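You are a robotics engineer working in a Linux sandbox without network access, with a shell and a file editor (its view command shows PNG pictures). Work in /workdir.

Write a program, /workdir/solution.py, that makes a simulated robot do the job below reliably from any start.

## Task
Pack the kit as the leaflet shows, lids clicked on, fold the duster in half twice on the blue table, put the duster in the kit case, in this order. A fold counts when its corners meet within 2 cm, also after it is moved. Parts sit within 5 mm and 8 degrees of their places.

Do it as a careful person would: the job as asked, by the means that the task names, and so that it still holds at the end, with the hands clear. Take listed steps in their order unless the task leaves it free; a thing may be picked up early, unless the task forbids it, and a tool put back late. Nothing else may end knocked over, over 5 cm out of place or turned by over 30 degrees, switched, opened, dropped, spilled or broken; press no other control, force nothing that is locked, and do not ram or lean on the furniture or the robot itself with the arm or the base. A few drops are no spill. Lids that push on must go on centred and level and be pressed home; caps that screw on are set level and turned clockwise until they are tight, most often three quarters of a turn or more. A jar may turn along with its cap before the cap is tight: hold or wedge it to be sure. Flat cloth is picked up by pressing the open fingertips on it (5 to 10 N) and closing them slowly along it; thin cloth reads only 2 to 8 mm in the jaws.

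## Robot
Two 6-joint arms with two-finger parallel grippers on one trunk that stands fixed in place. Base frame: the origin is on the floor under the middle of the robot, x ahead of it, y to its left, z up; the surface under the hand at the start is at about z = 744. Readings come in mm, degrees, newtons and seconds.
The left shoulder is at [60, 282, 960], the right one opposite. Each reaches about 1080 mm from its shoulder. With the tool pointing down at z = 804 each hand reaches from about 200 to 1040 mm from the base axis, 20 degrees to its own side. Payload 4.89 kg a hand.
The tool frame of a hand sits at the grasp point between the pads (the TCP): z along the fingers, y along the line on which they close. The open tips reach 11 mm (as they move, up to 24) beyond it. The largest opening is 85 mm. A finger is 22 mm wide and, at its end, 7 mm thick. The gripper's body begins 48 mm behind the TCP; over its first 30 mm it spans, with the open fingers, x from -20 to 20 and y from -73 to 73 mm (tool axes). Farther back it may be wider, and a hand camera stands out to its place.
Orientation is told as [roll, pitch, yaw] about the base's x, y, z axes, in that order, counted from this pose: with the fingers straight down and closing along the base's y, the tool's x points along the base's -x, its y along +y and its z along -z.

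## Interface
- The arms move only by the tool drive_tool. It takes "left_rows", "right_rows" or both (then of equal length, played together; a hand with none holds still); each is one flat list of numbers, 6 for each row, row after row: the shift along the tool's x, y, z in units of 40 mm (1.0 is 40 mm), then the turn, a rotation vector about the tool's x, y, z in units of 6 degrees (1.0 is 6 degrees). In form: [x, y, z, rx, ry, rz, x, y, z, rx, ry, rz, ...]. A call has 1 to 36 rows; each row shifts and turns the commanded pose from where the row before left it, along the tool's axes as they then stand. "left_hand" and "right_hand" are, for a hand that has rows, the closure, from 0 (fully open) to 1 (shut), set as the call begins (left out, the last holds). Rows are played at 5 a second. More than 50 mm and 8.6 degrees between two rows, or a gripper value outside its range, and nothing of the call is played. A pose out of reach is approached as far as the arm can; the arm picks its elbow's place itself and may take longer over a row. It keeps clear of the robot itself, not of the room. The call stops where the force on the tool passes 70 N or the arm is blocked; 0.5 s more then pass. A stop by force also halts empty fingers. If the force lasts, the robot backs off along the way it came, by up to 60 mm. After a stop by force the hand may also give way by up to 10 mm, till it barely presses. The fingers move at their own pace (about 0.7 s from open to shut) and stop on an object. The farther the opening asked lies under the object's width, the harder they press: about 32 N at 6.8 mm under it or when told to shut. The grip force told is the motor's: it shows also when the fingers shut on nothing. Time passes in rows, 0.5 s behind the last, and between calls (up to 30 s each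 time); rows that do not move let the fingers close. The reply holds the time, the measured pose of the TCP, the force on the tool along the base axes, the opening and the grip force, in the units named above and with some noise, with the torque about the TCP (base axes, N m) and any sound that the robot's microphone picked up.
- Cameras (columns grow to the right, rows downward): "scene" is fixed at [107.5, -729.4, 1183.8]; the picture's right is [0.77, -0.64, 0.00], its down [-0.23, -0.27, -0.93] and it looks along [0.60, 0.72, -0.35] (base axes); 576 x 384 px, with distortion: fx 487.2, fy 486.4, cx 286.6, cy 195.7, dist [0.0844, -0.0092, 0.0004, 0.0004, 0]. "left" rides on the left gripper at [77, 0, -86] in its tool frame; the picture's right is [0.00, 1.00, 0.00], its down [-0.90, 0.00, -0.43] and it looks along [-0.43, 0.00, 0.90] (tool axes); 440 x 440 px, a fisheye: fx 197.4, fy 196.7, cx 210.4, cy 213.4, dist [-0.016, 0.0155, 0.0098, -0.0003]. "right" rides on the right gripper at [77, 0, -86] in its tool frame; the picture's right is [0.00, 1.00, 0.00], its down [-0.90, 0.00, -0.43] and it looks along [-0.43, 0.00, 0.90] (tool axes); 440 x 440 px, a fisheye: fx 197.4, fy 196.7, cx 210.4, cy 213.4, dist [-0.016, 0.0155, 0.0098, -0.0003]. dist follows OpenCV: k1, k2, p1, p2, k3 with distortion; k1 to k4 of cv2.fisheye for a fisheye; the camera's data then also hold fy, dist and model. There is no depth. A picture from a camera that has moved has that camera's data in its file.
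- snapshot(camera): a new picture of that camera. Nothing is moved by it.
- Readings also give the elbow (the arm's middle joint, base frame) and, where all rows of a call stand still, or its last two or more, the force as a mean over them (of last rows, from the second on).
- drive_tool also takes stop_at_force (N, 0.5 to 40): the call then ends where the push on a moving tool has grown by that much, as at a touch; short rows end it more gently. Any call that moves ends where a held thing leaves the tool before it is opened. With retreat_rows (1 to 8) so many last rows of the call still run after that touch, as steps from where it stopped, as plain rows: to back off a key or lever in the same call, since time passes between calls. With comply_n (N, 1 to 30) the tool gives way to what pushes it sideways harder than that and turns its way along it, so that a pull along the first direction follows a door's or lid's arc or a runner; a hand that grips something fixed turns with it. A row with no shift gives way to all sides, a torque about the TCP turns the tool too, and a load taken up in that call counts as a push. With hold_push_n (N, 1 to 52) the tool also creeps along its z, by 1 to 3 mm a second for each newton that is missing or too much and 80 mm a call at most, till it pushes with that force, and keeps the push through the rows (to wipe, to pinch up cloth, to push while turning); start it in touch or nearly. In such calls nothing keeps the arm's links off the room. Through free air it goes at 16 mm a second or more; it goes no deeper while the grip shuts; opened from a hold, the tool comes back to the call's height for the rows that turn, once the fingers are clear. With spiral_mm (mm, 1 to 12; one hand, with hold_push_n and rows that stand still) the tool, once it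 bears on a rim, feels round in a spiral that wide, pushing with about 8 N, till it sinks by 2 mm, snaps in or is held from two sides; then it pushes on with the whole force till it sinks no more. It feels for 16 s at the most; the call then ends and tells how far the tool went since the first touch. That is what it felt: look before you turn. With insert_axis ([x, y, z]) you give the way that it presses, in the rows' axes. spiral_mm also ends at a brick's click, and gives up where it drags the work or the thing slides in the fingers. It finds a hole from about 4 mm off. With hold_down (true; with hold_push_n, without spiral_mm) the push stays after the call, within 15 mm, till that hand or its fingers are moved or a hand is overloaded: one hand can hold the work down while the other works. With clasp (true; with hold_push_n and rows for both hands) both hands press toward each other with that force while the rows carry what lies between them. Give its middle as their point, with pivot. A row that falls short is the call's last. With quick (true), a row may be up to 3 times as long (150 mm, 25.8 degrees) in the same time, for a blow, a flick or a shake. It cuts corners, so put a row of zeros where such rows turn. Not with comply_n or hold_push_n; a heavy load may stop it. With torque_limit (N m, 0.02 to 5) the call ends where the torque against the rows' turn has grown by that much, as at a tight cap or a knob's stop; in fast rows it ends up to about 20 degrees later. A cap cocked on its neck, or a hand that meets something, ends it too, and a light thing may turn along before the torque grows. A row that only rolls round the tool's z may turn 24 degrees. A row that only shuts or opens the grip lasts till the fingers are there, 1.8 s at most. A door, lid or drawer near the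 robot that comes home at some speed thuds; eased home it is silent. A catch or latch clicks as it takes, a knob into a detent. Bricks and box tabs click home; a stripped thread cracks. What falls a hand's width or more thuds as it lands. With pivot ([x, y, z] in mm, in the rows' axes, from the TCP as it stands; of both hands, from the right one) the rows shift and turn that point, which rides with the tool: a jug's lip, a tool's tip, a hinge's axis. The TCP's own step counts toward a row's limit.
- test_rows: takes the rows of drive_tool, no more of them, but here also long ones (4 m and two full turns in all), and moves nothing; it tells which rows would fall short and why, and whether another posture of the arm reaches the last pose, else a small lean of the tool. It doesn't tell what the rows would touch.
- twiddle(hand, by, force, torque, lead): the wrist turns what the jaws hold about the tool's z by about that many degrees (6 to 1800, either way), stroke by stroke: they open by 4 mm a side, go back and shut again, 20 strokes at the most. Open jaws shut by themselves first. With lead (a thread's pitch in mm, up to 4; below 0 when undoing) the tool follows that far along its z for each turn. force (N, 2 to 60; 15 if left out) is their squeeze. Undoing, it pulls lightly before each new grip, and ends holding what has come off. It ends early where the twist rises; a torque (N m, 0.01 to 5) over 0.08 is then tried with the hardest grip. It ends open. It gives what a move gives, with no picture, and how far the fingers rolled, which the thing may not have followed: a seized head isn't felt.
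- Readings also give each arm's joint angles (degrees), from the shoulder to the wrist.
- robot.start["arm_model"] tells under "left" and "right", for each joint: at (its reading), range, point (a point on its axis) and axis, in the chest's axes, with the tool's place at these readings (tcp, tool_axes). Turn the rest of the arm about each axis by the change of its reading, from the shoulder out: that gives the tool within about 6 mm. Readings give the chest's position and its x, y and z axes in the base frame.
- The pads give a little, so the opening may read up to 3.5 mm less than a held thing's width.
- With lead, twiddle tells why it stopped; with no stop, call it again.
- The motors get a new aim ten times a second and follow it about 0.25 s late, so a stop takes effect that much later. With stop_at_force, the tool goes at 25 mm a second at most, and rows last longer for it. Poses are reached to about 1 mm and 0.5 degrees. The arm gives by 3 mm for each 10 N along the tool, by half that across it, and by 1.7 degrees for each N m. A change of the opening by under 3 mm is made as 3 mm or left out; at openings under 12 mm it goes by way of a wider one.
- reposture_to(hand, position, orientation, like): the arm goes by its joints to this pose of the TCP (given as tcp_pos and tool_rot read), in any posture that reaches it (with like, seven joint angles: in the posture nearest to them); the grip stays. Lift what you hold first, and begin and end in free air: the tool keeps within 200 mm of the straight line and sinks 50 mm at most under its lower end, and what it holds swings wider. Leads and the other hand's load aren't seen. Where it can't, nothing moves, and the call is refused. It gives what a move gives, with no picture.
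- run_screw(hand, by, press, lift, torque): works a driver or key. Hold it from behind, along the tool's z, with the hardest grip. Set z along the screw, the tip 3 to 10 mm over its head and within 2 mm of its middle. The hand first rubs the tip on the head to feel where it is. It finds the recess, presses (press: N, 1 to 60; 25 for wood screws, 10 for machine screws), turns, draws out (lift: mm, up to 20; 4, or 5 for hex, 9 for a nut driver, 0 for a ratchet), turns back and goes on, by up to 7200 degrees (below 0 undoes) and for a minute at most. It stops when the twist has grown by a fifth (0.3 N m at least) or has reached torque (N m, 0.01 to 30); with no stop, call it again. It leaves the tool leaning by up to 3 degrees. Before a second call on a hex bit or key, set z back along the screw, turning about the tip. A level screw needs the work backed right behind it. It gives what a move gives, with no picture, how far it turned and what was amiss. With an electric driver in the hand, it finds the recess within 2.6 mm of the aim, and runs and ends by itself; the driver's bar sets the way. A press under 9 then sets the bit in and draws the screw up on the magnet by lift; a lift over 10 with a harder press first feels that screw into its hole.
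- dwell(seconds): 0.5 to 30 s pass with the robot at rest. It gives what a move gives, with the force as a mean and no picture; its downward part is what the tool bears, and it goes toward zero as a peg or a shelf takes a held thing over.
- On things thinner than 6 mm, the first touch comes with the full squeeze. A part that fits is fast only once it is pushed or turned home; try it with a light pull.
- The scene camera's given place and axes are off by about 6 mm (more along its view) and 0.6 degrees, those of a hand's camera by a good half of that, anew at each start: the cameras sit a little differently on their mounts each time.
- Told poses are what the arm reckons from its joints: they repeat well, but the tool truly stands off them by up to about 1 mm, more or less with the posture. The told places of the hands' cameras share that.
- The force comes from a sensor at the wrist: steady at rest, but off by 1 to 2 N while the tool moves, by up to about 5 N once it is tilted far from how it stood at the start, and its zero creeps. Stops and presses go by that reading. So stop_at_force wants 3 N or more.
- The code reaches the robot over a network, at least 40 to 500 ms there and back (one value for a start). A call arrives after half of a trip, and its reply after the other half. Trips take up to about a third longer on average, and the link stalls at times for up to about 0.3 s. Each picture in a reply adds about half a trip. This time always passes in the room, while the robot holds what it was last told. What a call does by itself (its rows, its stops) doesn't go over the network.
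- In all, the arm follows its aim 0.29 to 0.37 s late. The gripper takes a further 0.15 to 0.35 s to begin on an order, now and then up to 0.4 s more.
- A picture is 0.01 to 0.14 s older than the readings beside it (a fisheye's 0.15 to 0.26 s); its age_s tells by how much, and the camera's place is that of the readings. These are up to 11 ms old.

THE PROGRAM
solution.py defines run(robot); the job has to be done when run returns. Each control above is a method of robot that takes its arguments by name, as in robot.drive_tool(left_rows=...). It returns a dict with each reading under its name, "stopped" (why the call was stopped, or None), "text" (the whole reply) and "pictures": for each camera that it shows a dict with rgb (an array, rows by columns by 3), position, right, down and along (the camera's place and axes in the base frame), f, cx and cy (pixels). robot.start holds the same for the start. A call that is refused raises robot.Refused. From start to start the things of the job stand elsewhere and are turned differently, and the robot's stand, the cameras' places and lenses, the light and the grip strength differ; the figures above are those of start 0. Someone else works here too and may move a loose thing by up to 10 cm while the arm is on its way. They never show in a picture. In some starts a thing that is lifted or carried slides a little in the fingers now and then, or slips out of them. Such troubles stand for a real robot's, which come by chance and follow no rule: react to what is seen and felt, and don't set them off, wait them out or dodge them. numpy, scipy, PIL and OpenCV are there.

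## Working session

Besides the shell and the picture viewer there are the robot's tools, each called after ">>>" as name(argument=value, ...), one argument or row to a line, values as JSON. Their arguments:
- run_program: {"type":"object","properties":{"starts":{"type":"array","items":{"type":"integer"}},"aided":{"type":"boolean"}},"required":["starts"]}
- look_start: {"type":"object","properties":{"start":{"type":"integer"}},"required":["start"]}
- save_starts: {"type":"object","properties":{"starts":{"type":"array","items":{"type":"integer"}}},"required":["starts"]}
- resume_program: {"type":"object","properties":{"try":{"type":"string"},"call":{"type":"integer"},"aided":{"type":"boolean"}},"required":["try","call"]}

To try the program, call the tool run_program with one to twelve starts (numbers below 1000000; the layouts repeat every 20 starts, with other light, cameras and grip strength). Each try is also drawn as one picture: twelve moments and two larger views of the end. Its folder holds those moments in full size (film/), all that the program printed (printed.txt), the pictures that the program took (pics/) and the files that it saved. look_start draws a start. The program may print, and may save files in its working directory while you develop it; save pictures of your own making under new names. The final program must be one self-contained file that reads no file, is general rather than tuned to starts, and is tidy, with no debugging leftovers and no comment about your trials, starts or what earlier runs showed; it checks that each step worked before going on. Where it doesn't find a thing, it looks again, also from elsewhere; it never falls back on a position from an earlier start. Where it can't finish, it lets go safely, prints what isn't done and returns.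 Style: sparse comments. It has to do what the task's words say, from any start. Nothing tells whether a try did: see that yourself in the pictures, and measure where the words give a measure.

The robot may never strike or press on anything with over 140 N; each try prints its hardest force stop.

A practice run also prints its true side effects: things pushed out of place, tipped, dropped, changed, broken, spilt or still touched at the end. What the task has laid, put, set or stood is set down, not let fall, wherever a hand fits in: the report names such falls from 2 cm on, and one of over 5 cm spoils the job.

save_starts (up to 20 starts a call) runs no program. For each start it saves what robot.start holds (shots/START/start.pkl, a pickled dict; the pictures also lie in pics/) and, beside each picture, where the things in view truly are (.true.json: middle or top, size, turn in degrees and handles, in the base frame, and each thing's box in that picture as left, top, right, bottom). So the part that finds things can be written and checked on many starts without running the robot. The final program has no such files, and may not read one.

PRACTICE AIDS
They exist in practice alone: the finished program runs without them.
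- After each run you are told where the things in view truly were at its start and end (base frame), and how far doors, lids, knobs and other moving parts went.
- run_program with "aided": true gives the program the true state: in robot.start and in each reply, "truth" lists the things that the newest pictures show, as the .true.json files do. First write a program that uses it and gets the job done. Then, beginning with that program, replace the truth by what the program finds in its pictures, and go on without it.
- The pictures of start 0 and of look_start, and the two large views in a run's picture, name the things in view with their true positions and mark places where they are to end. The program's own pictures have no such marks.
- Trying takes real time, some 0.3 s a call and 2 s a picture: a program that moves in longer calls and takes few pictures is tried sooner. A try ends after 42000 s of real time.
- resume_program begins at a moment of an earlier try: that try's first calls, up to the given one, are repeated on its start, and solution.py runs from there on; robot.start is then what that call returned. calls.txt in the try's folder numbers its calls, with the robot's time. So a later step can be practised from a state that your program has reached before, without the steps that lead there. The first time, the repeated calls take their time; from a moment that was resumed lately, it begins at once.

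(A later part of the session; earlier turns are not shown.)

View /tmp/m0.png

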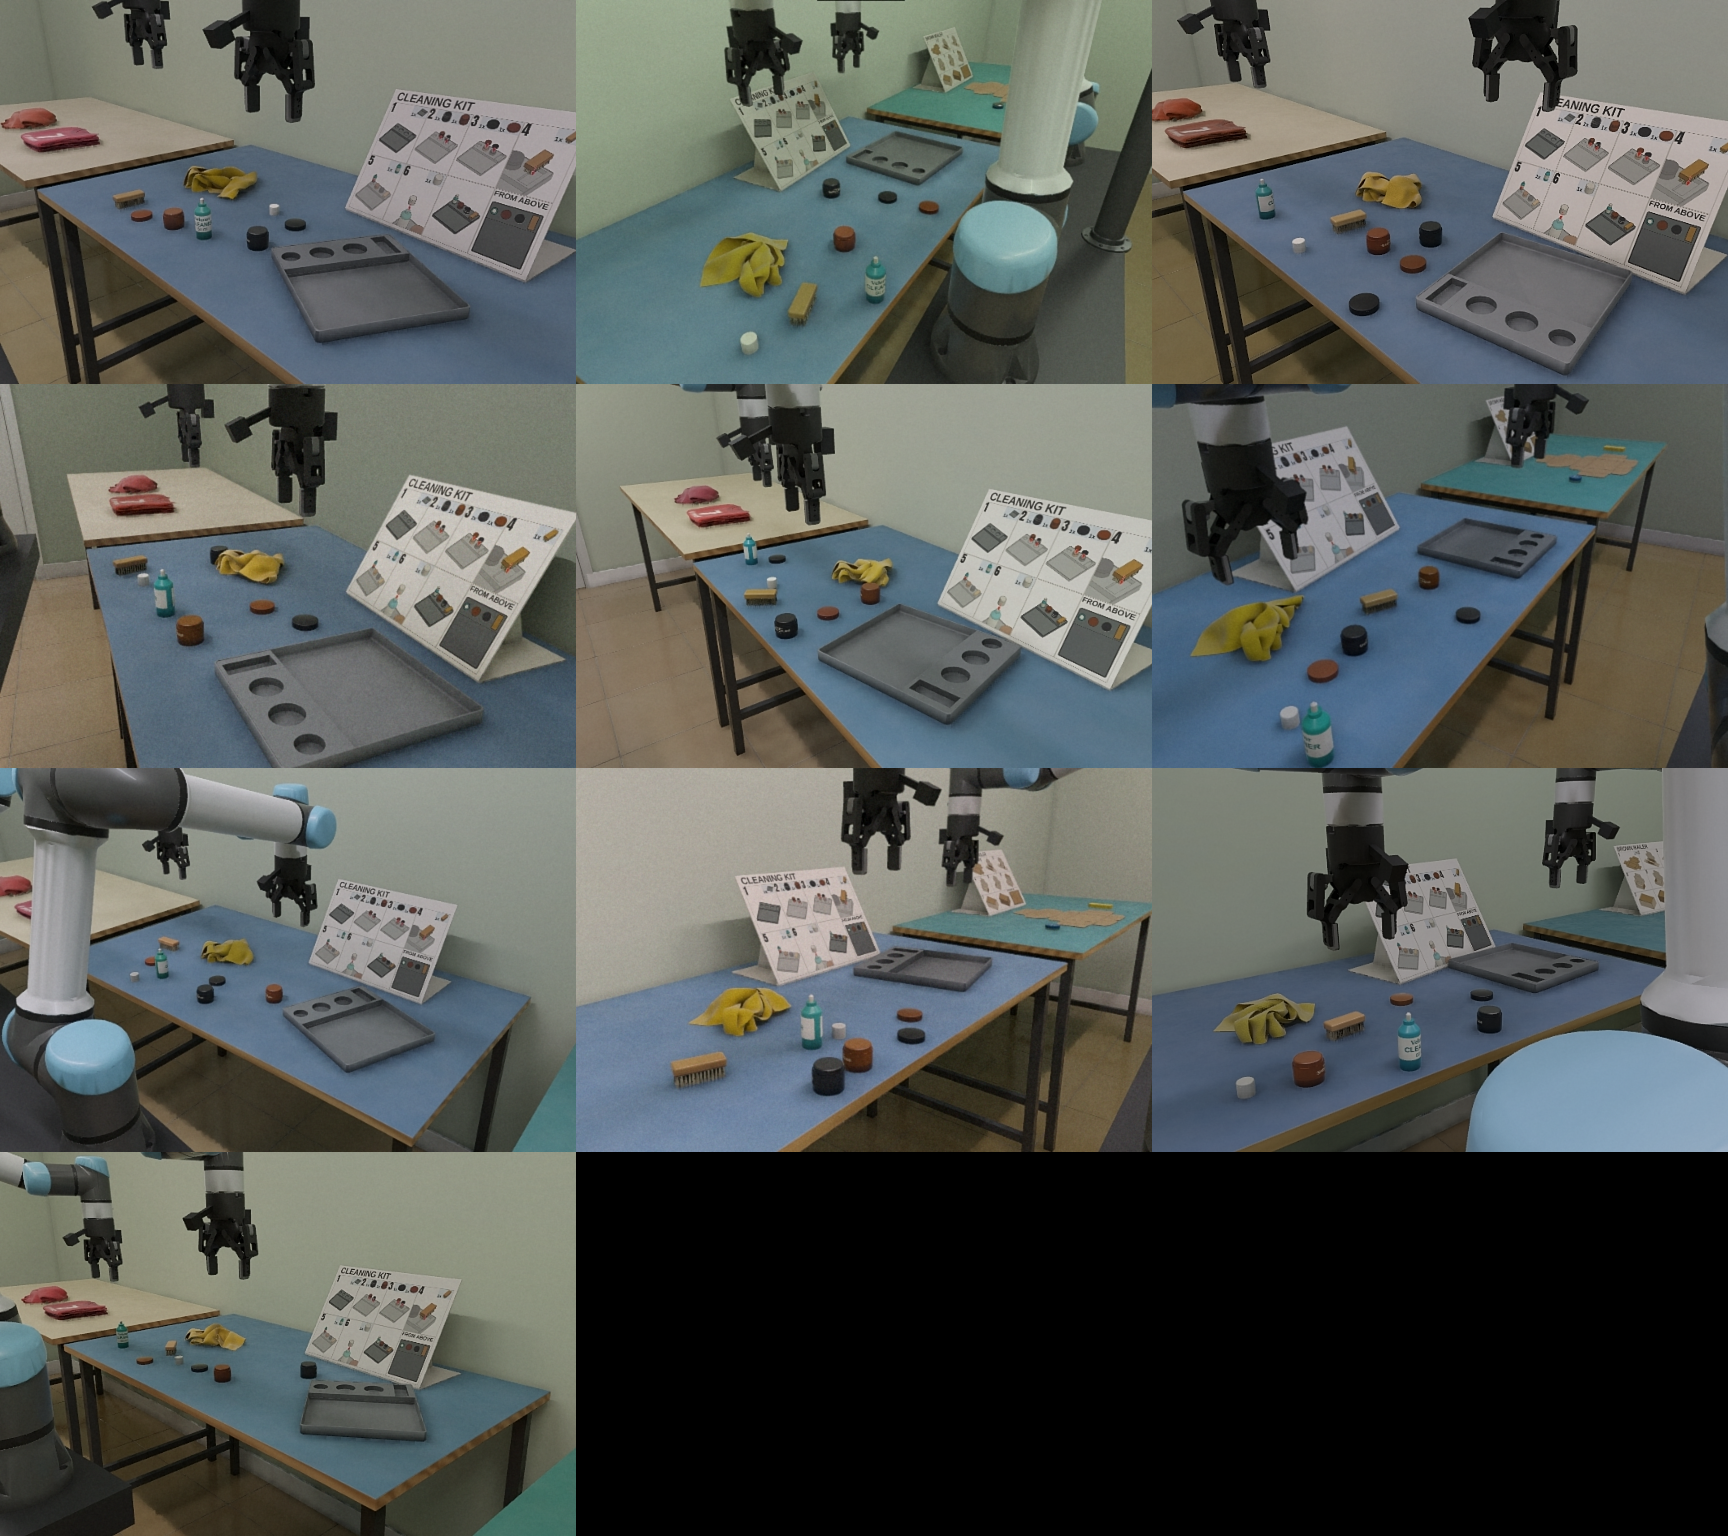

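View /tmp/m1.png

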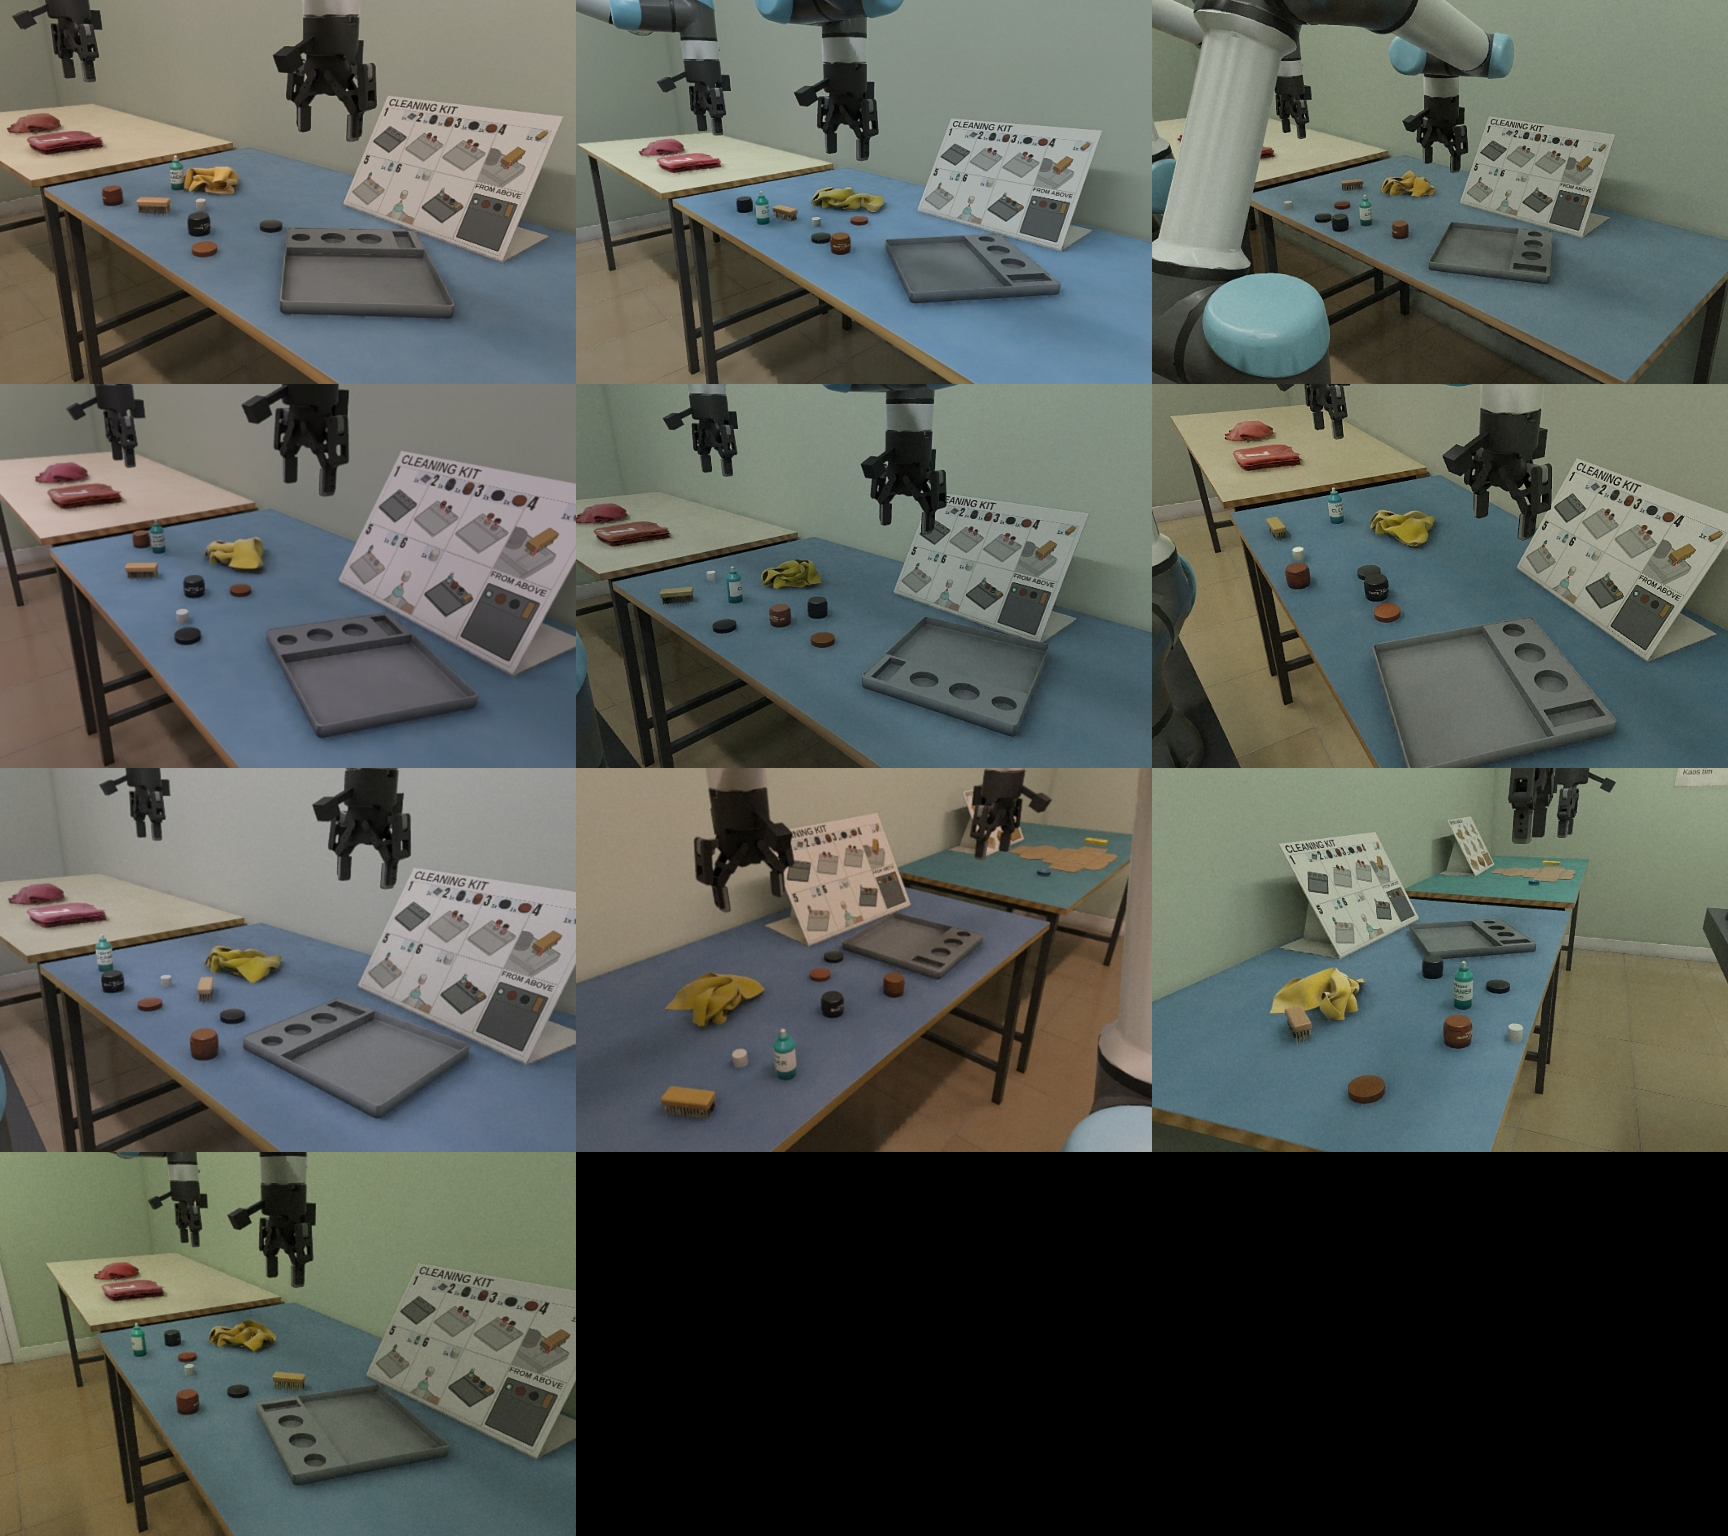

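```bash
cd /workdir; python3 -c "
import json,pickle
for i in range(20):
    T={}
    for c in ['scene','left','right']:
        for t in json.load(open(f'shots/{i}/pics/000_{c}.true.json'))['things']:
            T[t['name']+('_top' if 'top' in t else '')]=t
    s=pickle.load(open(f'shots/{i}/start.pkl','rb'))
    print('---',i,s['left_tcp_pos'],s['left_tool_rot'],s['right_tcp_pos'],s['right_tool_rot'],s['chest position'],s['pictures']['scene']['position'])
    for k,t in T.items():
        if k=='duster': print('  ',k,t['centre'],t['top_z'],t['lies_open'],[[int(v) for v in c] for c in t['own_corners']])
        elif k in ('kit case','blue table_top'): print('  ',k,t.get('centre',t.get('top')),t['size'],t['yaw'],t.get('tilt'))
    print('  ',' | '.join('%s %d,%d %s t%d'%(k.replace(' ','')[:10],*t['centre'][:2],[int(v) for v in t['size']],t['tilt']) for k,t in T.items() if 'tilt' in t and k!='kit case'))
"
```

```text
--- 0 [567.5, 286.1, 1087.1] [0.0, -0.1, 0.2] [523.7, -199.7, 1060.6] [0.0, 0.0, 0.0] [0.0, -0.1, 960.0] [ 107.5 -729.4 1183.8]
   kit case [675.0, -247.0, 755.0] [248.0, 273.0, 22.0] -24.0 0
   duster [761.0, 336.0, 765.0] 803.0 0.28 [[684, 399, 749], [746, 334, 745], [716, 282, 745], [852, 423, 745]]
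   blue table_top [781.0, -2.0, 744.0] [1290.0, 710.0] -87.0 None
   cleanerbot 567,92 [33, 33, 87] t0 | suedebrush 522,364 [28, 70, 31] t0 | browncream 545,181 [44, 44, 37] t0 | blackcream 627,-17 [44, 44, 37] t0 | bottlecap 759,98 [23, 23, 21] t0 | brownjarli 510,271 [47, 47, 11] t0 | blackjarli 748,8 [47, 47, 11] t0
--- 1 [567.0, 280.5, 1088.5] [0.0, 0.1, 0.0] [678.5, -225.9, 1043.5] [0.0, 0.1, 0.0] [-0.2, -0.0, 959.8] [  14.2  870.1 1296. ]
   kit case [505.0, -304.0, 755.0] [282.0, 311.0, 25.0] -7.0 0
   duster [544.0, 387.0, 764.0] 799.0 0.28 [[471, 454, 746], [528, 376, 743], [500, 349, 780], [600, 489, 743]]
   blue table_top [592.0, 63.0, 743.0] [1290.0, 710.0] -93.0 None
   cleanerbot 279,344 [38, 38, 99] t0 | suedebrush 378,441 [32, 80, 35] t0 | browncream 420,230 [51, 51, 42] t0 | blackcream 583,37 [51, 51, 42] t0 | bottlecap 406,552 [26, 26, 24] t0 | brownjarli 310,-22 [54, 54, 13] t0 | blackjarli 431,-18 [54, 54, 13] t0 | kitleaflet 813,-101 [399, 183, 252] t0
--- 2 [544.9, 132.3, 1054.9] [0.0, 0.0, 0.0] [655.0, -409.3, 1078.6] [-0.1, 0.0, 0.0] [0.1, 0.2, 960.0] [  79.5 -799.7 1220.5]
   kit case [712.0, -408.0, 745.0] [260.0, 286.0, 23.0] 97.0 0
   duster [845.0, 79.0, 753.0] 792.0 0.23 [[785, 152, 737], [833, 68, 734], [784, 50, 745], [906, 167, 734]]
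   blue table_top [825.0, -175.0, 733.0] [1290.0, 710.0] -94.0 None
   cleanerbot 577,204 [35, 35, 91] t0 | suedebrush 664,18 [29, 74, 32] t0 | browncream 645,-102 [47, 47, 39] t0 | blackcream 737,-158 [47, 47, 39] t0 | bottlecap 537,11 [24, 24, 22] t0 | brownjarli 645,-200 [49, 49, 12] t0 | blackjarli 503,-232 [49, 49, 12] t0 | kitleaflet 997,-394 [416, 191, 263] t0
--- 3 [522.7, 202.1, 1025.4] [0.0, 0.0, 0.0] [593.2, -254.2, 1020.4] [0.0, -0.1, 0.0] [-0.1, 0.1, 960.1] [ 334.6 -928.7 1174.7]
   kit case [630.0, -339.0, 753.0] [272.0, 299.0, 24.0] 95.0 0
   duster [660.0, 234.0, 761.0] 796.0 0.26 [[582, 294, 747], [650, 224, 742], [615, 183, 764], [696, 334, 742]]
   blue table_top [680.0, -60.0, 741.0] [1290.0, 710.0] -86.0 None
   cleanerbot 429,44 [37, 37, 95] t0 | suedebrush 381,329 [30, 77, 33] t0 | browncream 456,-87 [49, 49, 41] t0 | blackcream 603,330 [49, 49, 41] t0 | bottlecap 402,228 [25, 25, 23] t0 | brownjarli 618,1 [52, 52, 12] t0 | blackjarli 674,-97 [52, 52, 12] t0 | kitleaflet 927,-169 [402, 184, 254] t0
--- 4 [660.2, 312.6, 1022.0] [0.0, 0.0, 0.0] [585.2, -196.4, 1065.7] [0.0, 0.0, 0.0] [-0.0, -0.0, 959.9] [ 354.2 -871.3 1250. ]
   kit case [803.0, -214.0, 752.0] [274.0, 302.0, 25.0] -158.0 0
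   duster [897.0, 207.0, 759.0] 794.0 0.26 [[814, 250, 747], [884, 214, 741], [859, 152, 761], [931, 322, 741]]
   blue table_top [917.0, -38.0, 740.0] [1290.0, 710.0] -84.0 None
   cleanerbot 645,476 [37, 37, 96] t0 | suedebrush 594,182 [31, 78, 34] t0 | browncream 841,65 [49, 49, 41] t0 | blackcream 601,4 [49, 49, 41] t0 | bottlecap 648,271 [26, 26, 24] t0 | brownjarli 715,41 [52, 52, 12] t0 | blackjarli 720,459 [52, 52, 12] t0
--- 5 [642.2, 397.0, 980.5] [0.0, 0.0, 0.0] [543.2, -138.2, 1032.7] [0.0, 0.0, 0.0] [-0.2, 0.0, 960.0] [ 126.6  710.6 1230.8]
   kit case [730.0, -323.0, 745.0] [263.0, 290.0, 24.0] 95.0 0
   duster [862.0, 288.0, 752.0] 798.0 0.33 [[774, 338, 740], [855, 296, 734], [915, 146, 734], [893, 404, 734]]
   blue table_top [850.0, 19.0, 733.0] [1290.0, 710.0] -84.0 None
   cleanerbot 535,423 [35, 35, 92] t0 | suedebrush 744,88 [29, 75, 32] t0 | browncream 726,-58 [47, 47, 39] t0 | blackcream 679,221 [47, 47, 39] t0 | bottlecap 618,407 [25, 25, 23] t0 | brownjarli 670,303 [50, 50, 12] t0 | blackjarli 575,9 [50, 50, 12] t0
--- 6 [713.0, 324.6, 1012.0] [0.1, -0.1, 0.0] [642.4, -268.7, 1032.0] [0.0, 0.0, 0.0] [0.0, -0.0, 959.9] [ -196.3 -1080.7  1452.2]
   kit case [736.0, -411.0, 753.0] [268.0, 295.0, 24.0] -15.0 0
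   duster [791.0, 165.0, 761.0] 798.0 0.25 [[713, 216, 742], [781, 158, 741], [747, 129, 757], [832, 274, 741]]
   blue table_top [805.0, -45.0, 741.0] [1290.0, 710.0] -85.0 None
   cleanerbot 554,195 [36, 36, 94] t0 | suedebrush 692,367 [30, 76, 33] t0 | browncream 692,-157 [48, 48, 40] t0 | blackcream 554,-20 [48, 48, 40] t0 | bottlecap 480,231 [25, 25, 23] t0 | brownjarli 587,303 [51, 51, 12] t0 | blackjarli 646,43 [51, 51, 12] t0 | kitleaflet 1042,-261 [404, 185, 255] t0
--- 7 [532.6, 175.4, 1060.3] [-0.1, 0.0, 0.1] [635.2, -325.9, 989.0] [0.0, 0.1, 0.0] [0.1, -0.1, 959.9] [  92.4  816.9 1119.1]
   kit case [747.0, -373.0, 743.0] [277.0, 305.0, 25.0] -81.0 0
   duster [862.0, 164.0, 750.0] 794.0 0.25 [[805, 237, 734], [861, 168, 731], [818, 127, 745], [933, 254, 731]]
   blue table_top [839.0, -59.0, 730.0] [1290.0, 710.0] -92.0 None
   cleanerbot 664,186 [37, 37, 97] t0 | suedebrush 721,384 [31, 79, 34] t0 | browncream 549,202 [50, 50, 41] t0 | blackcream 541,287 [50, 50, 41] t0 | bottlecap 650,126 [26, 26, 24] t0 | brownjarli 595,-40 [53, 53, 12] t0 | blackjarli 536,51 [53, 53, 12] t0 | kitleaflet 1046,-239 [413, 189, 261] t0
--- 8 [560.9, 217.9, 974.0] [-0.1, 0.0, 0.0] [586.1, -306.6, 1002.1] [0.0, 0.0, -0.1] [0.1, -0.1, 960.0] [ -46.   605.2 1142.4]
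   kit case [808.0, -438.0, 746.0] [271.0, 299.0, 24.0] 91.0 0
   duster [908.0, 220.0, 753.0] 788.0 0.25 [[838, 286, 742], [893, 203, 735], [858, 168, 740], [951, 316, 735]]
   blue table_top [881.0, -82.0, 734.0] [1290.0, 710.0] -94.0 None
   cleanerbot 576,128 [36, 36, 95] t0 | suedebrush 765,136 [30, 77, 33] t0 | browncream 650,271 [49, 49, 41] t0 | blackcream 593,-83 [49, 49, 41] t0 | bottlecap 675,361 [25, 25, 23] t0 | brownjarli 830,-49 [52, 52, 12] t0 | blackjarli 726,-200 [52, 52, 12] t0
--- 9 [545.0, 131.6, 1002.7] [0.0, 0.1, 0.1] [507.7, -399.7, 1066.2] [-0.1, -0.1, 0.0] [0.0, -0.0, 960.1] [ -216.3 -1183.7  1213.3]
   kit case [749.0, -574.0, 743.0] [257.0, 282.0, 23.0] -57.0 0
   duster [926.0, 137.0, 751.0] 797.0 0.3 [[864, 214, 736], [911, 132, 732], [905, 8, 732], [1027, 215, 732]]
   blue table_top [880.0, -178.0, 732.0] [1290.0, 710.0] -96.0 None
   cleanerbot 697,325 [34, 34, 90] t0 | suedebrush 757,147 [29, 73, 32] t0 | browncream 688,-169 [46, 46, 38] t0 | blackcream 862,-329 [46, 46, 38] t0 | bottlecap 702,37 [24, 24, 22] t0 | brownjarli 644,127 [49, 49, 11] t0 | blackjarli 703,-54 [49, 49, 11] t0
--- 10 [541.8, 144.2, 1068.7] [0.0, 0.0, 0.0] [654.0, -414.6, 1024.5] [0.0, 0.0, 0.0] [-0.1, 0.2, 959.9] [ 119.2 -872.2 1165.4]
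   kit case [776.0, -389.0, 749.0] [267.0, 294.0, 24.0] -47.0 0
   duster [895.0, 204.0, 759.0] 795.0 0.25 [[823, 280, 750], [867, 192, 738], [851, 152, 772], [910, 313, 739]]
   blue table_top [898.0, -140.0, 737.0] [1290.0, 710.0] -92.0 None
   cleanerbot 815,259 [36, 36, 94] t0 | suedebrush 675,145 [30, 76, 33] t0 | browncream 636,274 [48, 48, 40] t0 | blackcream 678,-36 [48, 48, 40] t0 | bottlecap 766,82 [25, 25, 23] t0 | brownjarli 629,-123 [51, 51, 12] t0 | blackjarli 803,-130 [51, 51, 12] t0
--- 11 [526.0, 193.9, 1013.0] [0.0, -0.1, 0.1] [616.7, -207.5, 1004.9] [0.0, 0.0, 0.0] [0.1, -0.1, 959.8] [ 146.3 -823.4 1141.5]
   kit case [828.0, -319.0, 759.0] [252.0, 278.0, 23.0] -122.0 0
   duster [916.0, 178.0, 767.0] 806.0 0.32 [[825, 243, 755], [890, 172, 749], [920, 98, 772], [960, 289, 748]]
   blue table_top [913.0, -50.0, 747.0] [1290.0, 710.0] -88.0 None
   cleanerbot 648,203 [34, 34, 89] t0 | suedebrush 710,194 [28, 72, 31] t0 | browncream 691,-85 [45, 45, 38] t0 | blackcream 658,334 [45, 45, 38] t0 | bottlecap 743,89 [24, 24, 22] t0 | brownjarli 846,37 [48, 48, 11] t0 | blackjarli 695,-2 [48, 48, 11] t0
--- 12 [491.0, 427.6, 993.0] [0.0, 0.0, 0.0] [611.9, -50.4, 989.1] [0.0, 0.0, 0.0] [-0.2, -0.1, 960.1] [-107.5 -886.5 1306.2]
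   kit case [756.0, -90.0, 745.0] [253.0, 278.0, 23.0] -144.0 0
   duster [885.0, 431.0, 753.0] 795.0 0.25 [[797, 468, 743], [870, 416, 738], [848, 374, 738], [907, 542, 734]]
   blue table_top [866.0, 133.0, 733.0] [1290.0, 710.0] -84.0 None
   cleanerbot 614,278 [34, 34, 89] t0 | suedebrush 744,566 [28, 72, 31] t0 | browncream 639,149 [45, 45, 38] t0 | blackcream 541,294 [45, 45, 38] t0 | bottlecap 500,533 [24, 24, 22] t0 | brownjarli 632,441 [48, 48, 11] t0 | blackjarli 536,385 [48, 48, 11] t0
--- 13 [511.4, 419.4, 1018.2] [0.0, 0.0, 0.0] [613.6, -140.2, 1066.3] [0.0, 0.0, 0.0] [-0.1, -0.1, 960.1] [ 189.5 -738.4 1236.6]
   kit case [697.0, -186.0, 757.0] [255.0, 280.0, 23.0] -16.0 0
   duster [752.0, 364.0, 769.0] 808.0 0.24 [[684, 423, 751], [744, 366, 746], [701, 311, 762], [799, 465, 746]]
   blue table_top [764.0, 85.0, 745.0] [1290.0, 710.0] -87.0 None
   cleanerbot 605,537 [34, 34, 89] t0 | suedebrush 515,393 [29, 72, 31] t0 | browncream 582,606 [46, 46, 38] t0 | blackcream 580,238 [46, 46, 38] t0 | bottlecap 510,133 [24, 24, 22] t0 | brownjarli 670,192 [48, 48, 11] t0 | blackjarli 493,64 [48, 48, 11] t0 | kitleaflet 999,-103 [455, 208, 287] t0
--- 14 [546.0, 126.4, 1069.0] [0.0, 0.0, -0.1] [635.6, -351.1, 1013.8] [0.0, 0.0, 0.0] [0.3, 0.0, 960.0] [  31.4 -859.5 1195.9]
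   kit case [701.0, -441.0, 748.0] [265.0, 291.0, 24.0] 106.0 0
   duster [766.0, 168.0, 757.0] 797.0 0.22 [[677, 182, 751], [719, 156, 737], [766, 93, 749], [795, 255, 737]]
   blue table_top [768.0, -133.0, 736.0] [1290.0, 710.0] -89.0 None
   cleanerbot 572,152 [36, 36, 93] t0 | suedebrush 468,249 [30, 75, 33] t0 | browncream 578,-37 [47, 47, 39] t0 | blackcream 667,-61 [47, 47, 39] t0 | bottlecap 607,343 [25, 25, 23] t0 | brownjarli 587,-176 [50, 50, 12] t0 | blackjarli 474,27 [50, 50, 12] t0 | kitleaflet 992,-295 [403, 185, 254] t0
--- 15 [559.5, 34.6, 1065.2] [0.0, -0.1, 0.1] [560.5, -519.3, 1048.9] [0.0, 0.0, 0.0] [-0.1, -0.1, 959.9] [ 106.7 -986.3 1328.3]
   kit case [539.0, -520.0, 758.0] [288.0, 317.0, 26.0] -109.0 0
   duster [767.0, 90.0, 767.0] 805.0 0.27 [[706, 166, 752], [763, 99, 746], [714, 52, 778], [832, 184, 746]]
   blue table_top [721.0, -182.0, 745.0] [1290.0, 710.0] -96.0 None
   cleanerbot 655,263 [39, 39, 101] t0 | suedebrush 486,274 [32, 82, 35] t0 | browncream 429,-8 [52, 52, 43] t0 | blackcream 546,-156 [52, 52, 43] t0 | bottlecap 478,110 [27, 27, 25] t0 | brownjarli 525,-235 [55, 55, 13] t0 | blackjarli 577,-65 [55, 55, 13] t0 | kitleaflet 941,-451 [392, 180, 248] t0
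--- 16 [566.0, 427.7, 1069.1] [0.0, 0.0, 0.0] [648.0, -203.8, 1044.6] [0.0, 0.0, 0.0] [0.0, 0.1, 959.9] [  87.9 -758.9 1170.9]
   kit case [657.0, -190.0, 751.0] [263.0, 289.0, 24.0] 9.0 0
   duster [728.0, 293.0, 760.0] 797.0 0.29 [[661, 368, 746], [715, 307, 740], [681, 241, 771], [804, 386, 740]]
   blue table_top [740.0, 9.0, 739.0] [1290.0, 710.0] -86.0 None
   cleanerbot 452,490 [35, 35, 92] t0 | suedebrush 571,188 [29, 75, 32] t0 | browncream 445,-46 [47, 47, 39] t0 | blackcream 422,344 [47, 47, 39] t0 | bottlecap 527,298 [25, 25, 23] t0 | brownjarli 449,203 [50, 50, 12] t0 | blackjarli 557,50 [50, 50, 12] t0 | kitleaflet 964,-181 [417, 191, 264] t0
--- 17 [631.3, 354.6, 1054.4] [0.0, 0.0, 0.0] [535.5, -165.1, 1048.5] [0.0, 0.0, 0.0] [0.2, 0.0, 960.1] [  46.   705.9 1288.6]
   kit case [768.0, -219.0, 744.0] [272.0, 299.0, 24.0] 99.0 0
   duster [879.0, 311.0, 754.0] 793.0 0.25 [[813, 385, 744], [859, 303, 733], [829, 276, 752], [944, 406, 733]]
   blue table_top [877.0, 33.0, 732.0] [1290.0, 710.0] -85.0 None
   cleanerbot 592,349 [37, 37, 95] t0 | suedebrush 632,505 [30, 77, 33] t0 | browncream 642,7 [49, 49, 41] t0 | blackcream 680,161 [49, 49, 41] t0 | bottlecap 675,390 [25, 25, 23] t0 | brownjarli 817,79 [52, 52, 12] t0 | blackjarli 865,-9 [52, 52, 12] t0
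--- 18 [510.1, 418.2, 1080.9] [0.0, 0.0, 0.0] [539.7, -151.2, 1039.4] [0.0, 0.0, 0.0] [-0.1, -0.1, 960.0] [ 394.1 1026.4 1127. ]
   kit case [776.0, -159.0, 747.0] [266.0, 293.0, 24.0] 126.0 0
   duster [903.0, 324.0, 755.0] 799.0 0.28 [[828, 403, 755], [890, 330, 736], [850, 279, 766], [973, 420, 737]]
   blue table_top [880.0, 35.0, 735.0] [1290.0, 710.0] -87.0 None
   cleanerbot 650,249 [36, 36, 93] t0 | suedebrush 879,456 [30, 76, 33] t0 | browncream 613,383 [48, 48, 40] t0 | blackcream 768,122 [48, 48, 40] t0 | bottlecap 527,336 [25, 25, 23] t0 | brownjarli 683,562 [51, 51, 12] t0 | blackjarli 609,140 [51, 51, 12] t0
--- 19 [688.0, 305.2, 1022.5] [0.0, 0.0, 0.0] [676.9, -241.3, 1025.9] [0.1, 0.0, 0.1] [0.1, -0.1, 960.0] [ 290.6 -937.5 1194.8]
   kit case [756.0, -327.0, 743.0] [257.0, 283.0, 23.0] 78.0 0
   duster [799.0, 224.0, 753.0] 792.0 0.26 [[707, 264, 737], [763, 203, 736], [773, 169, 752], [883, 326, 733]]
   blue table_top [820.0, -118.0, 732.0] [1290.0, 710.0] -88.0 None
   cleanerbot 516,277 [34, 34, 90] t0 | suedebrush 764,-107 [29, 73, 32] t0 | browncream 528,-94 [46, 46, 38] t0 | blackcream 617,314 [46, 46, 38] t0 | bottlecap 590,83 [24, 24, 22] t0 | brownjarli 616,182 [49, 49, 11] t0 | blackjarli 649,-77 [49, 49, 11] t0 | kitleaflet 1064,-345 [410, 188, 259] t0
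```

```bash
mkdir -p /workdir/dev && cd /workdir && cat > solution.py <<'EOF'
import time, os, pickle
import numpy as np
from scipy.spatial.transform import Rotation as Rot
R0 = np.diag([-1., 1., -1.])

def rot(rpy):
    return Rot.from_euler('xyz', rpy, degrees=True).as_matrix() @ R0

def rows_to(p, R, q, S, step=45, turn=8):
    rv = Rot.from_matrix(R.T @ S).as_rotvec()
    n = int(max(1, np.ceil(np.linalg.norm(q - p) / step), np.ceil(np.degrees(np.linalg.norm(rv)) / turn)))
    out = []
    for i in range(n):
        Ri = R @ Rot.from_rotvec(rv * i / n).as_matrix()
        out += list(Ri.T @ (q - p) / n / 40) + list(np.degrees(rv) / n / 6)
    return [float(v) for v in out]

def run(robot):
    print(os.getcwd(), os.listdir('.'))
    st = dict(r=robot.start)
    print(robot.start.get('truth'))
    def go(h, q, rpy, **k):
        r = st['r']
        t = time.time()
        r = robot.drive_tool(**{h + '_rows': rows_to(np.array(r[h + '_tcp_pos']), rot(r[h + '_tool_rot']), np.array(q, float), rot(rpy))}, **k)
        st['r'] = r
        print('go', h, q, rpy, '->', r[h + '_tcp_pos'], r[h + '_tool_rot'], r['time'], r['stopped'], list(r['pictures']), round(time.time() - t, 2))
        return r
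    def snap(c):
        t = time.time()
        r = robot.snapshot(camera=c)
        print('snap', c, list(r.keys()), round(time.time() - t, 2))
        return r
    r = go('right', [800, -230, 1000], [0, -30, 0])
    print(r['text'])
    print(snap('right')['text'])
    go('right', [880, -230, 980], [0, -35, 0]); snap('right')
    go('right', [690, -230, 900], [0, 0, 0]); snap('right')
    go('right', [690, -170, 830], [0, 0, 0]); snap('right')
    go('left', [760, 336, 900], [0, 0, 0]); snap('left')
    go('left', [560, 200, 900], [0, 0, 0]); snap('left')
    go('left', [545, 181, 830], [0, 0, 0]); snap('left')
    r = snap('scene')
    print(robot.test_rows(left_rows=[-20., 0, 0, 0, 0, 0]))
    print(robot.dwell(seconds=1.0)['text'])
EOF
```

```text
(no output)
```

>>> run_program(
  starts=[0],
  aided=true,
)

```text
start 0: the program ran to its end; ended at 15 s after 17 calls; force stops 0; side effects: none; picture: runs/002_start0/film.png
truly, at the start (base frame, mm): kit case middle [675.0, -247.0, 755.0], turned -24.0 degrees; cleaner bottle middle [567.0, 92.0, 788.0], turned -39.0 degrees; suede brush middle [522.0, 364.0, 760.0], turned -90.0 degrees; brown cream jar middle [545.0, 181.0, 763.0], turned 136.0 degrees; black cream jar middle [627.0, -17.0, 763.0], turned -140.0 degrees; bottle cap middle [759.0, 98.0, 755.0], turned -77.0 degrees; brown jar lid middle [510.0, 271.0, 750.0], turned 9.0 degrees; black jar lid middle [748.0, 8.0, 750.0], turned -51.0 degrees; duster middle [761.0, 336.0, 765.0], its own corners [[684.0, 399.0, 749.0], [746.0, 334.0, 745.0], [716.0, 282.0, 745.0], [852.0, 423.0, 745.0]], 28% lying open; blue table top [781.0, -2.0, 744.0], turned -87.0 degrees; kit case top [657.0, -286.0, 748.0], turned -24.0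 degrees
truly, at the end (base frame, mm): kit case middle [675.0, -247.0, 755.0], turned -24.0 degrees; cleaner bottle middle [567.0, 92.0, 788.0], turned -39.0 degrees; suede brush middle [522.0, 364.0, 760.0], turned -90.0 degrees; brown cream jar middle [545.0, 181.0, 763.0], turned 136.0 degrees; black cream jar middle [627.0, -17.0, 763.0], turned -140.0 degrees; bottle cap middle [759.0, 98.0, 755.0], turned -77.0 degrees; brown jar lid middle [510.0, 271.0, 750.0], turned 9.0 degrees; black jar lid middle [748.0, 8.0, 750.0], turned -51.0 degrees; duster middle [761.0, 336.0, 765.0], its own corners [[684.0, 399.0, 749.0], [746.0, 334.0, 745.0], [716.0, 282.0, 745.0], [852.0, 423.0, 745.0]], 28% lying open; blue table top [781.0, -2.0, 744.0], turned -87.0 degrees; kit case top [657.0, -286.0, 748.0], turned -24.0 degrees; kit leaflet middle [1003.0, -207.0, 880.0], turned -91.0 degrees
, -247.0, 755.0], 'size': [248.0, 273.0, 22.0], 'yaw': -24.0, 'tilt': 0, 'foot_top_z': [744.0, 767.0]}, {'name': 'cleaner bottle', 'centre': [567.0, 92.0, 788.0], 'size': [33.0, 33.0, 87.0], 'yaw': -39.0, 'tilt': 0, 'foot_top_z': [744.0, 831.0]}, {'name': 'suede brush', 'centre': [522.0, 364.0, 760.0], 'size': [28.0, 70.0, 31.0], 'yaw': -90.0, 'tilt': 0, 'foot_top_z': [744.0, 775.0]}, {'name': 'brown cream jar', 'centre': [545.0, 181.0, 763.0], 'size': [44.0, 44.0, 37.0], 'yaw': 136.0, 'tilt': 0, 'foot_top_z': [744.0, 781.0]}, {'name': 'black cream jar', 'centre': [627.0, -17.0, 763.0], 'size': [44.0, 44.0, 37.0], 'yaw': -140.0, 'tilt': 0, 'foot_top_z': [744.0, 781.0]}, {'name': 'bottle cap', 'centre': [759.0, 98.0, 755.0], 'size': [23.0, 23.0, 21.0], 'yaw': -77.0, 'tilt': 0, 'foot_top_z': [744.0, 766.0]}, {'name': 'brown jar lid', 'centre': [510.0, 271.0, 750.0], 'size': [47.0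, 47.0, 11.0], 'yaw': 9.0, 'tilt': 0, 'foot_top_z': [744.0, 755.0]}, {'name': 'black jar lid', 'centre': [748.0, 8.0, 750.0], 'size': [47.0, 47.0, 11.0], 'yaw': -51.0, 'tilt': 0, 'foot_top_z': [744.0, 755.0]}, {'name': 'duster', 'centre': [761.0, 336.0, 765.0], 'corners': [[684.0, 399.0, 749.0], [730.0, 229.0, 750.0], [880.0, 333.0, 764.0], [852.0, 423.0, 745.0]], 'top_z': 803.0, 'own_corners': [[684.0, 399.0, 749.0], [746.0, 334.0, 745.0], [716.0, 282.0, 745.0], [852.0, 423.0, 745.0]], 'lies_open': 0.28}, {'name': 'blue table', 'top': [781.0, -2.0, 744.0], 'size': [1290.0, 710.0], 'yaw': -87.0}, {'name': 'kit case', 'top': [657.0, -286.0, 748.0], 'size': [241.0, 180.0], 'yaw': -24.0}, {'name': 'kit leaflet', 'centre': [1003.0, -207.0, 880.0], 'size': [431.0, 198.0, 272.0], 'yaw': -91.0, 'tilt': 0, 'foot_top_z': [744.0, 1017.0]}], 'pictures': {}}
time: 15.2
left_tcp_pos: [544.9, 181.4, 829.9]
left_tool_rot: [0.1, 0.2, -0.3]
left_force: [-0.2, 0.2, 0.9]
left_mean force: [0.03, 0.29, 0.92]
left_ft_torque: [-0.03, -0.02, 0.0]
left_gripper_width: 85.0
left_finger_force: 0.0
left_joint angles: [11.9, 21.2, 0.0, 115.1, 136.1, 90.0, 11.6]
left_elbow: [209.0, 382.1, 1355.8]
right_tcp_pos: [689.7, -170.3, 830.0]
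right_tool_rot: [0.1, 0.2, 0.0]
right_force: [1.1, 0.4, -0.3]
right_mean force: [0.93, 0.44, -0.16]
right_ft_torque: [-0.08, 0.14, -0.01]
right_gripper_width: 85.0
right_finger_force: 0.0
right_joint angles: [10.2, 35.8, 0.0, 90.5, 126.2, 89.8, 10.1]
right_elbow: [304.1, -369.2, 1305.0]
chest position: [0.0, -0.1, 960.0]
chest axes: [[1.0, 0.0, 0.0], [0.0, 1.0, 0.0], [0.0, 0.0, 1.0]]
```

```bash
cd /workdir; ls -R runs | head -80; cut -c1-400 runs/002_start0/printed.txt | grep -v "^left_\|^right_\|^chest" | head -40; cat runs/002_start0/calls.txt
```

```text
runs:
002_start0

runs/002_start0:
calls.txt
film
film.png
pics
printed.txt
solution.py

runs/002_start0/film:
00_0s.png
01_0s.png
02_6s.png
03_6s.png
04_6s.png
05_12s.png
06_12s.png
07_13s.png
08_13s.png
09_13s.png
10_15s.png
11_15s.png

runs/002_start0/pics:
000_left.json
000_left.png
000_right.json
000_right.png
000_scene.json
000_scene.png
002_right.json
002_right.png
004_right.json
004_right.png
007_right.json
007_right.png
009_right.json
009_right.png
011_left.json
011_left.png
014_left.json
014_left.png
016_left.json
016_left.png
017_scene.json
017_scene.png
/workdir/runs/002_start0 ['.link', 'solution.py', 'printed.txt', 'pics']
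[{'name': 'kit case', 'centre': [675.0, -247.0, 755.0], 'size': [248.0, 273.0, 22.0], 'yaw': -24.0, 'tilt': 0, 'foot_top_z': [744.0, 767.0]}, {'name': 'cleaner bottle', 'centre': [567.0, 92.0, 788.0], 'size': [33.0, 33.0, 87.0], 'yaw': -39.0, 'tilt': 0, 'foot_top_z': [744.0, 831.0]}, {'name': 'suede brush', 'centre': [522.0, 364.0, 760.0], 'size': [28.0, 70.0, 31.0], 'yaw': -90.0, 'tilt': 0, 'foot
go right [800, -230, 1000] [0, -30, 0] -> [800.0, -229.7, 1000.0] [0.0, -29.8, 0.0] 2.2 None [] 1.07
time: 2.2
right joints allow a turn about the tool's z of: [170.0, -180.0]
snap right ['stopped', 'text', 'taken', 'truth', 'pictures'] 0.5
taken
go right [880, -230, 980] [0, -35, 0] -> [880.0, -230.5, 979.9] [0.1, -34.8, -0.1] 3.6 None [] 0.63
snap right ['stopped', 'text', 'taken', 'truth', 'pictures'] 0.38
go right [690, -230, 900] [0, 0, 0] -> [690.8, -229.7, 899.2] [-0.1, -0.5, 0.1] 5.5 None [] 0.89
snap right ['stopped', 'text', 'taken', 'truth', 'pictures'] 0.54
go right [690, -170, 830] [0, 0, 0] -> [689.7, -170.2, 830.4] [0.1, 0.3, 0.0] 7.1 None [] 0.72
snap right ['stopped', 'text', 'taken', 'truth', 'pictures'] 0.39
go left [760, 336, 900] [0, 0, 0] -> [759.8, 336.0, 899.8] [0.0, 0.1, 0.2] 9.5 None [] 1.1
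snap left ['stopped', 'text', 'taken', 'truth', 'pictures'] 0.46
go left [560, 200, 900] [0, 0, 0] -> [559.4, 200.3, 899.8] [-0.1, -0.2, -0.1] 11.7 None [] 0.98
snap left ['stopped', 'text', 'taken', 'truth', 'pictures'] 0.56
go left [545, 181, 830] [0, 0, 0] -> [545.0, 181.6, 830.0] [0.1, 0.2, -0.3] 13.1 None [] 0.63
snap left ['stopped', 'text', 'taken', 'truth', 'pictures'] 0.4
snap scene ['stopped', 'text', 'taken', 'truth', 'pictures'] 0.39
{'stopped': None, 'text': 'left hand would fall short: row 1 (row 1: joint 3 at its end (1 is at the shoulder); short by 397.0 mm and 0.0 degrees; no clear posture reaches the last pose from here)', 'left hand would fall short': 'row 1 (row 1: joint 3 at its end (1 is at the shoulder); short by 397.0 mm and 0.0 degrees; no clear posture reaches the last pose from here)', 'truth': [{'name': 'kit ca
time: 15.2
1 2.2 s drive_tool
2 2.3 s snapshot
3 3.6 s drive_tool
4 3.7 s snapshot
5 5.5 s drive_tool
6 5.7 s snapshot
7 7.1 s drive_tool
8 7.2 s snapshot
9 9.5 s drive_tool
10 9.6 s snapshot
11 11.7 s drive_tool
12 11.8 s snapshot
13 13.1 s drive_tool
14 13.2 s snapshot
15 13.4 s snapshot
16 13.5 s test_rows
17 15.2 s dwell
```

View /workdir/runs/002_start0/film.png

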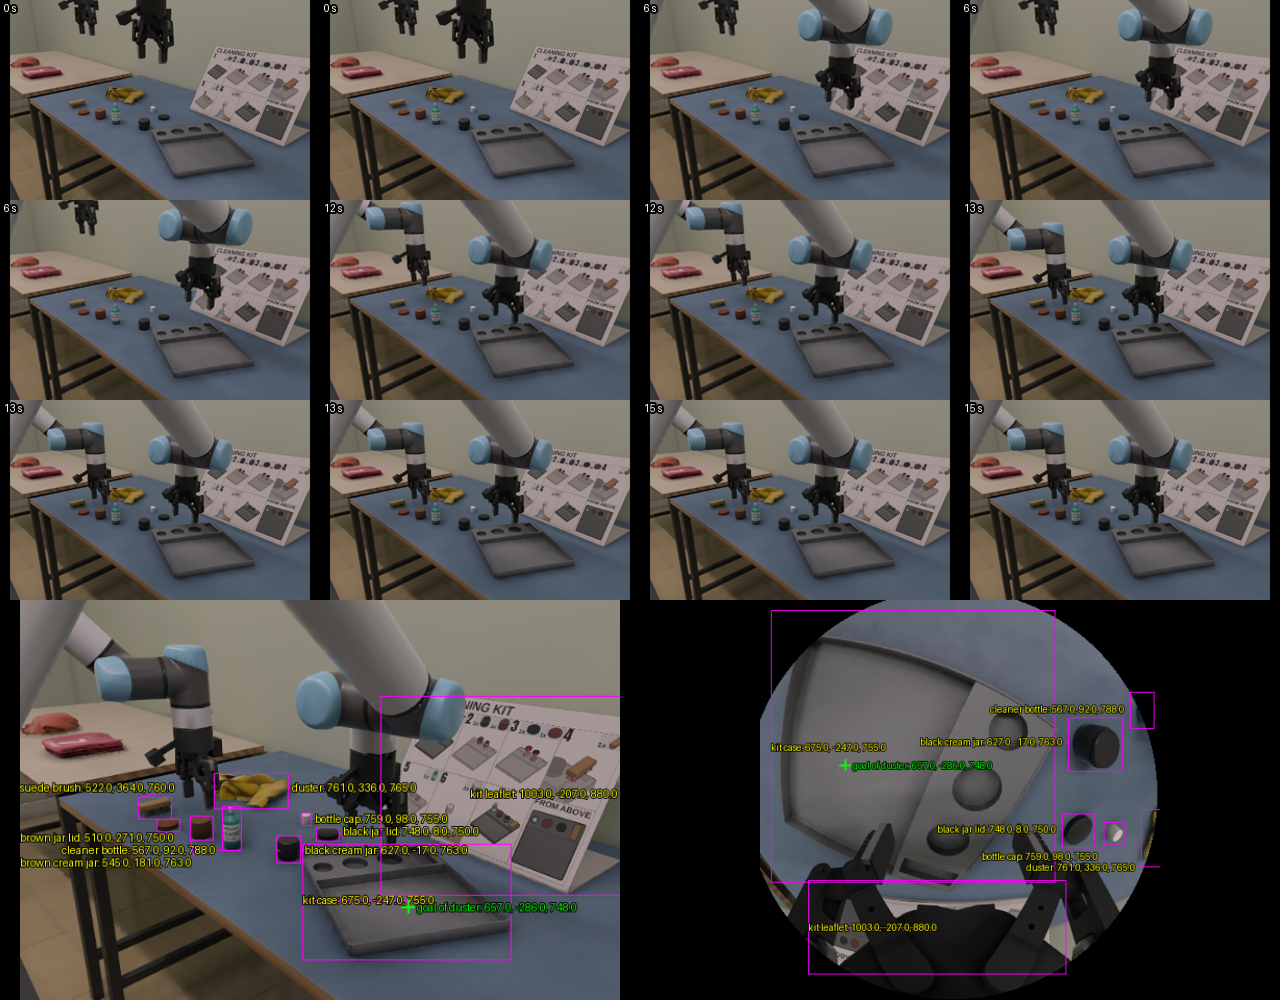

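```bash
cd /workdir; cat > dev/mont.py <<'EOF'
import sys
from PIL import Image, ImageDraw
def mont(files, out, cols=3, scale=1.0, rot=0, crop=None):
    ims=[Image.open(f).convert('RGB') for f in files]
    if crop: ims=[i.crop(crop) for i in ims]
    ims=[i.rotate(rot) .resize((int(i.width*scale),int(i.height*scale)),Image.LANCZOS) for i in ims]
    w=max(i.width for i in ims); h=max(i.height for i in ims)
    W=Image.new('RGB',(w*min(cols,len(ims)),h*((len(ims)+cols-1)//cols)))
    d=ImageDraw.Draw(W)
    for k,i in enumerate(ims):
        W.paste(i,(w*(k%cols),h*(k//cols)))
        d.text((w*(k%cols)+2,h*(k//cols)+2),files[k].split('/')[-1][:-4],fill=(255,255,0))
    W.save(out)
if __name__=='__main__':
    import argparse
    a=argparse.ArgumentParser(); a.add_argument('f',nargs='+'); a.add_argument('-o',default='/tmp/m.png'); a.add_argument('-c',type=int,default=3); a.add_argument('-s',type=float,default=1); a.add_argument('-r',type=int,default=0); a.add_argument('-k',default=None)
    a=a.parse_args(); mont(a.f,a.o,a.c,a.s,a.r,tuple(map(int,a.k.split(','))) if a.k else None)
EOF
P=runs/002_start0/pics; python3 dev/mont.py $P/004_right.png -s 2.5 -r 180 -o /tmp/a.png; python3 dev/mont.py $P/007_right.png $P/009_right.png $P/011_left.png $P/014_left.png $P/016_left.png -c 3 -s 1.3
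```

```text
(no output)
```

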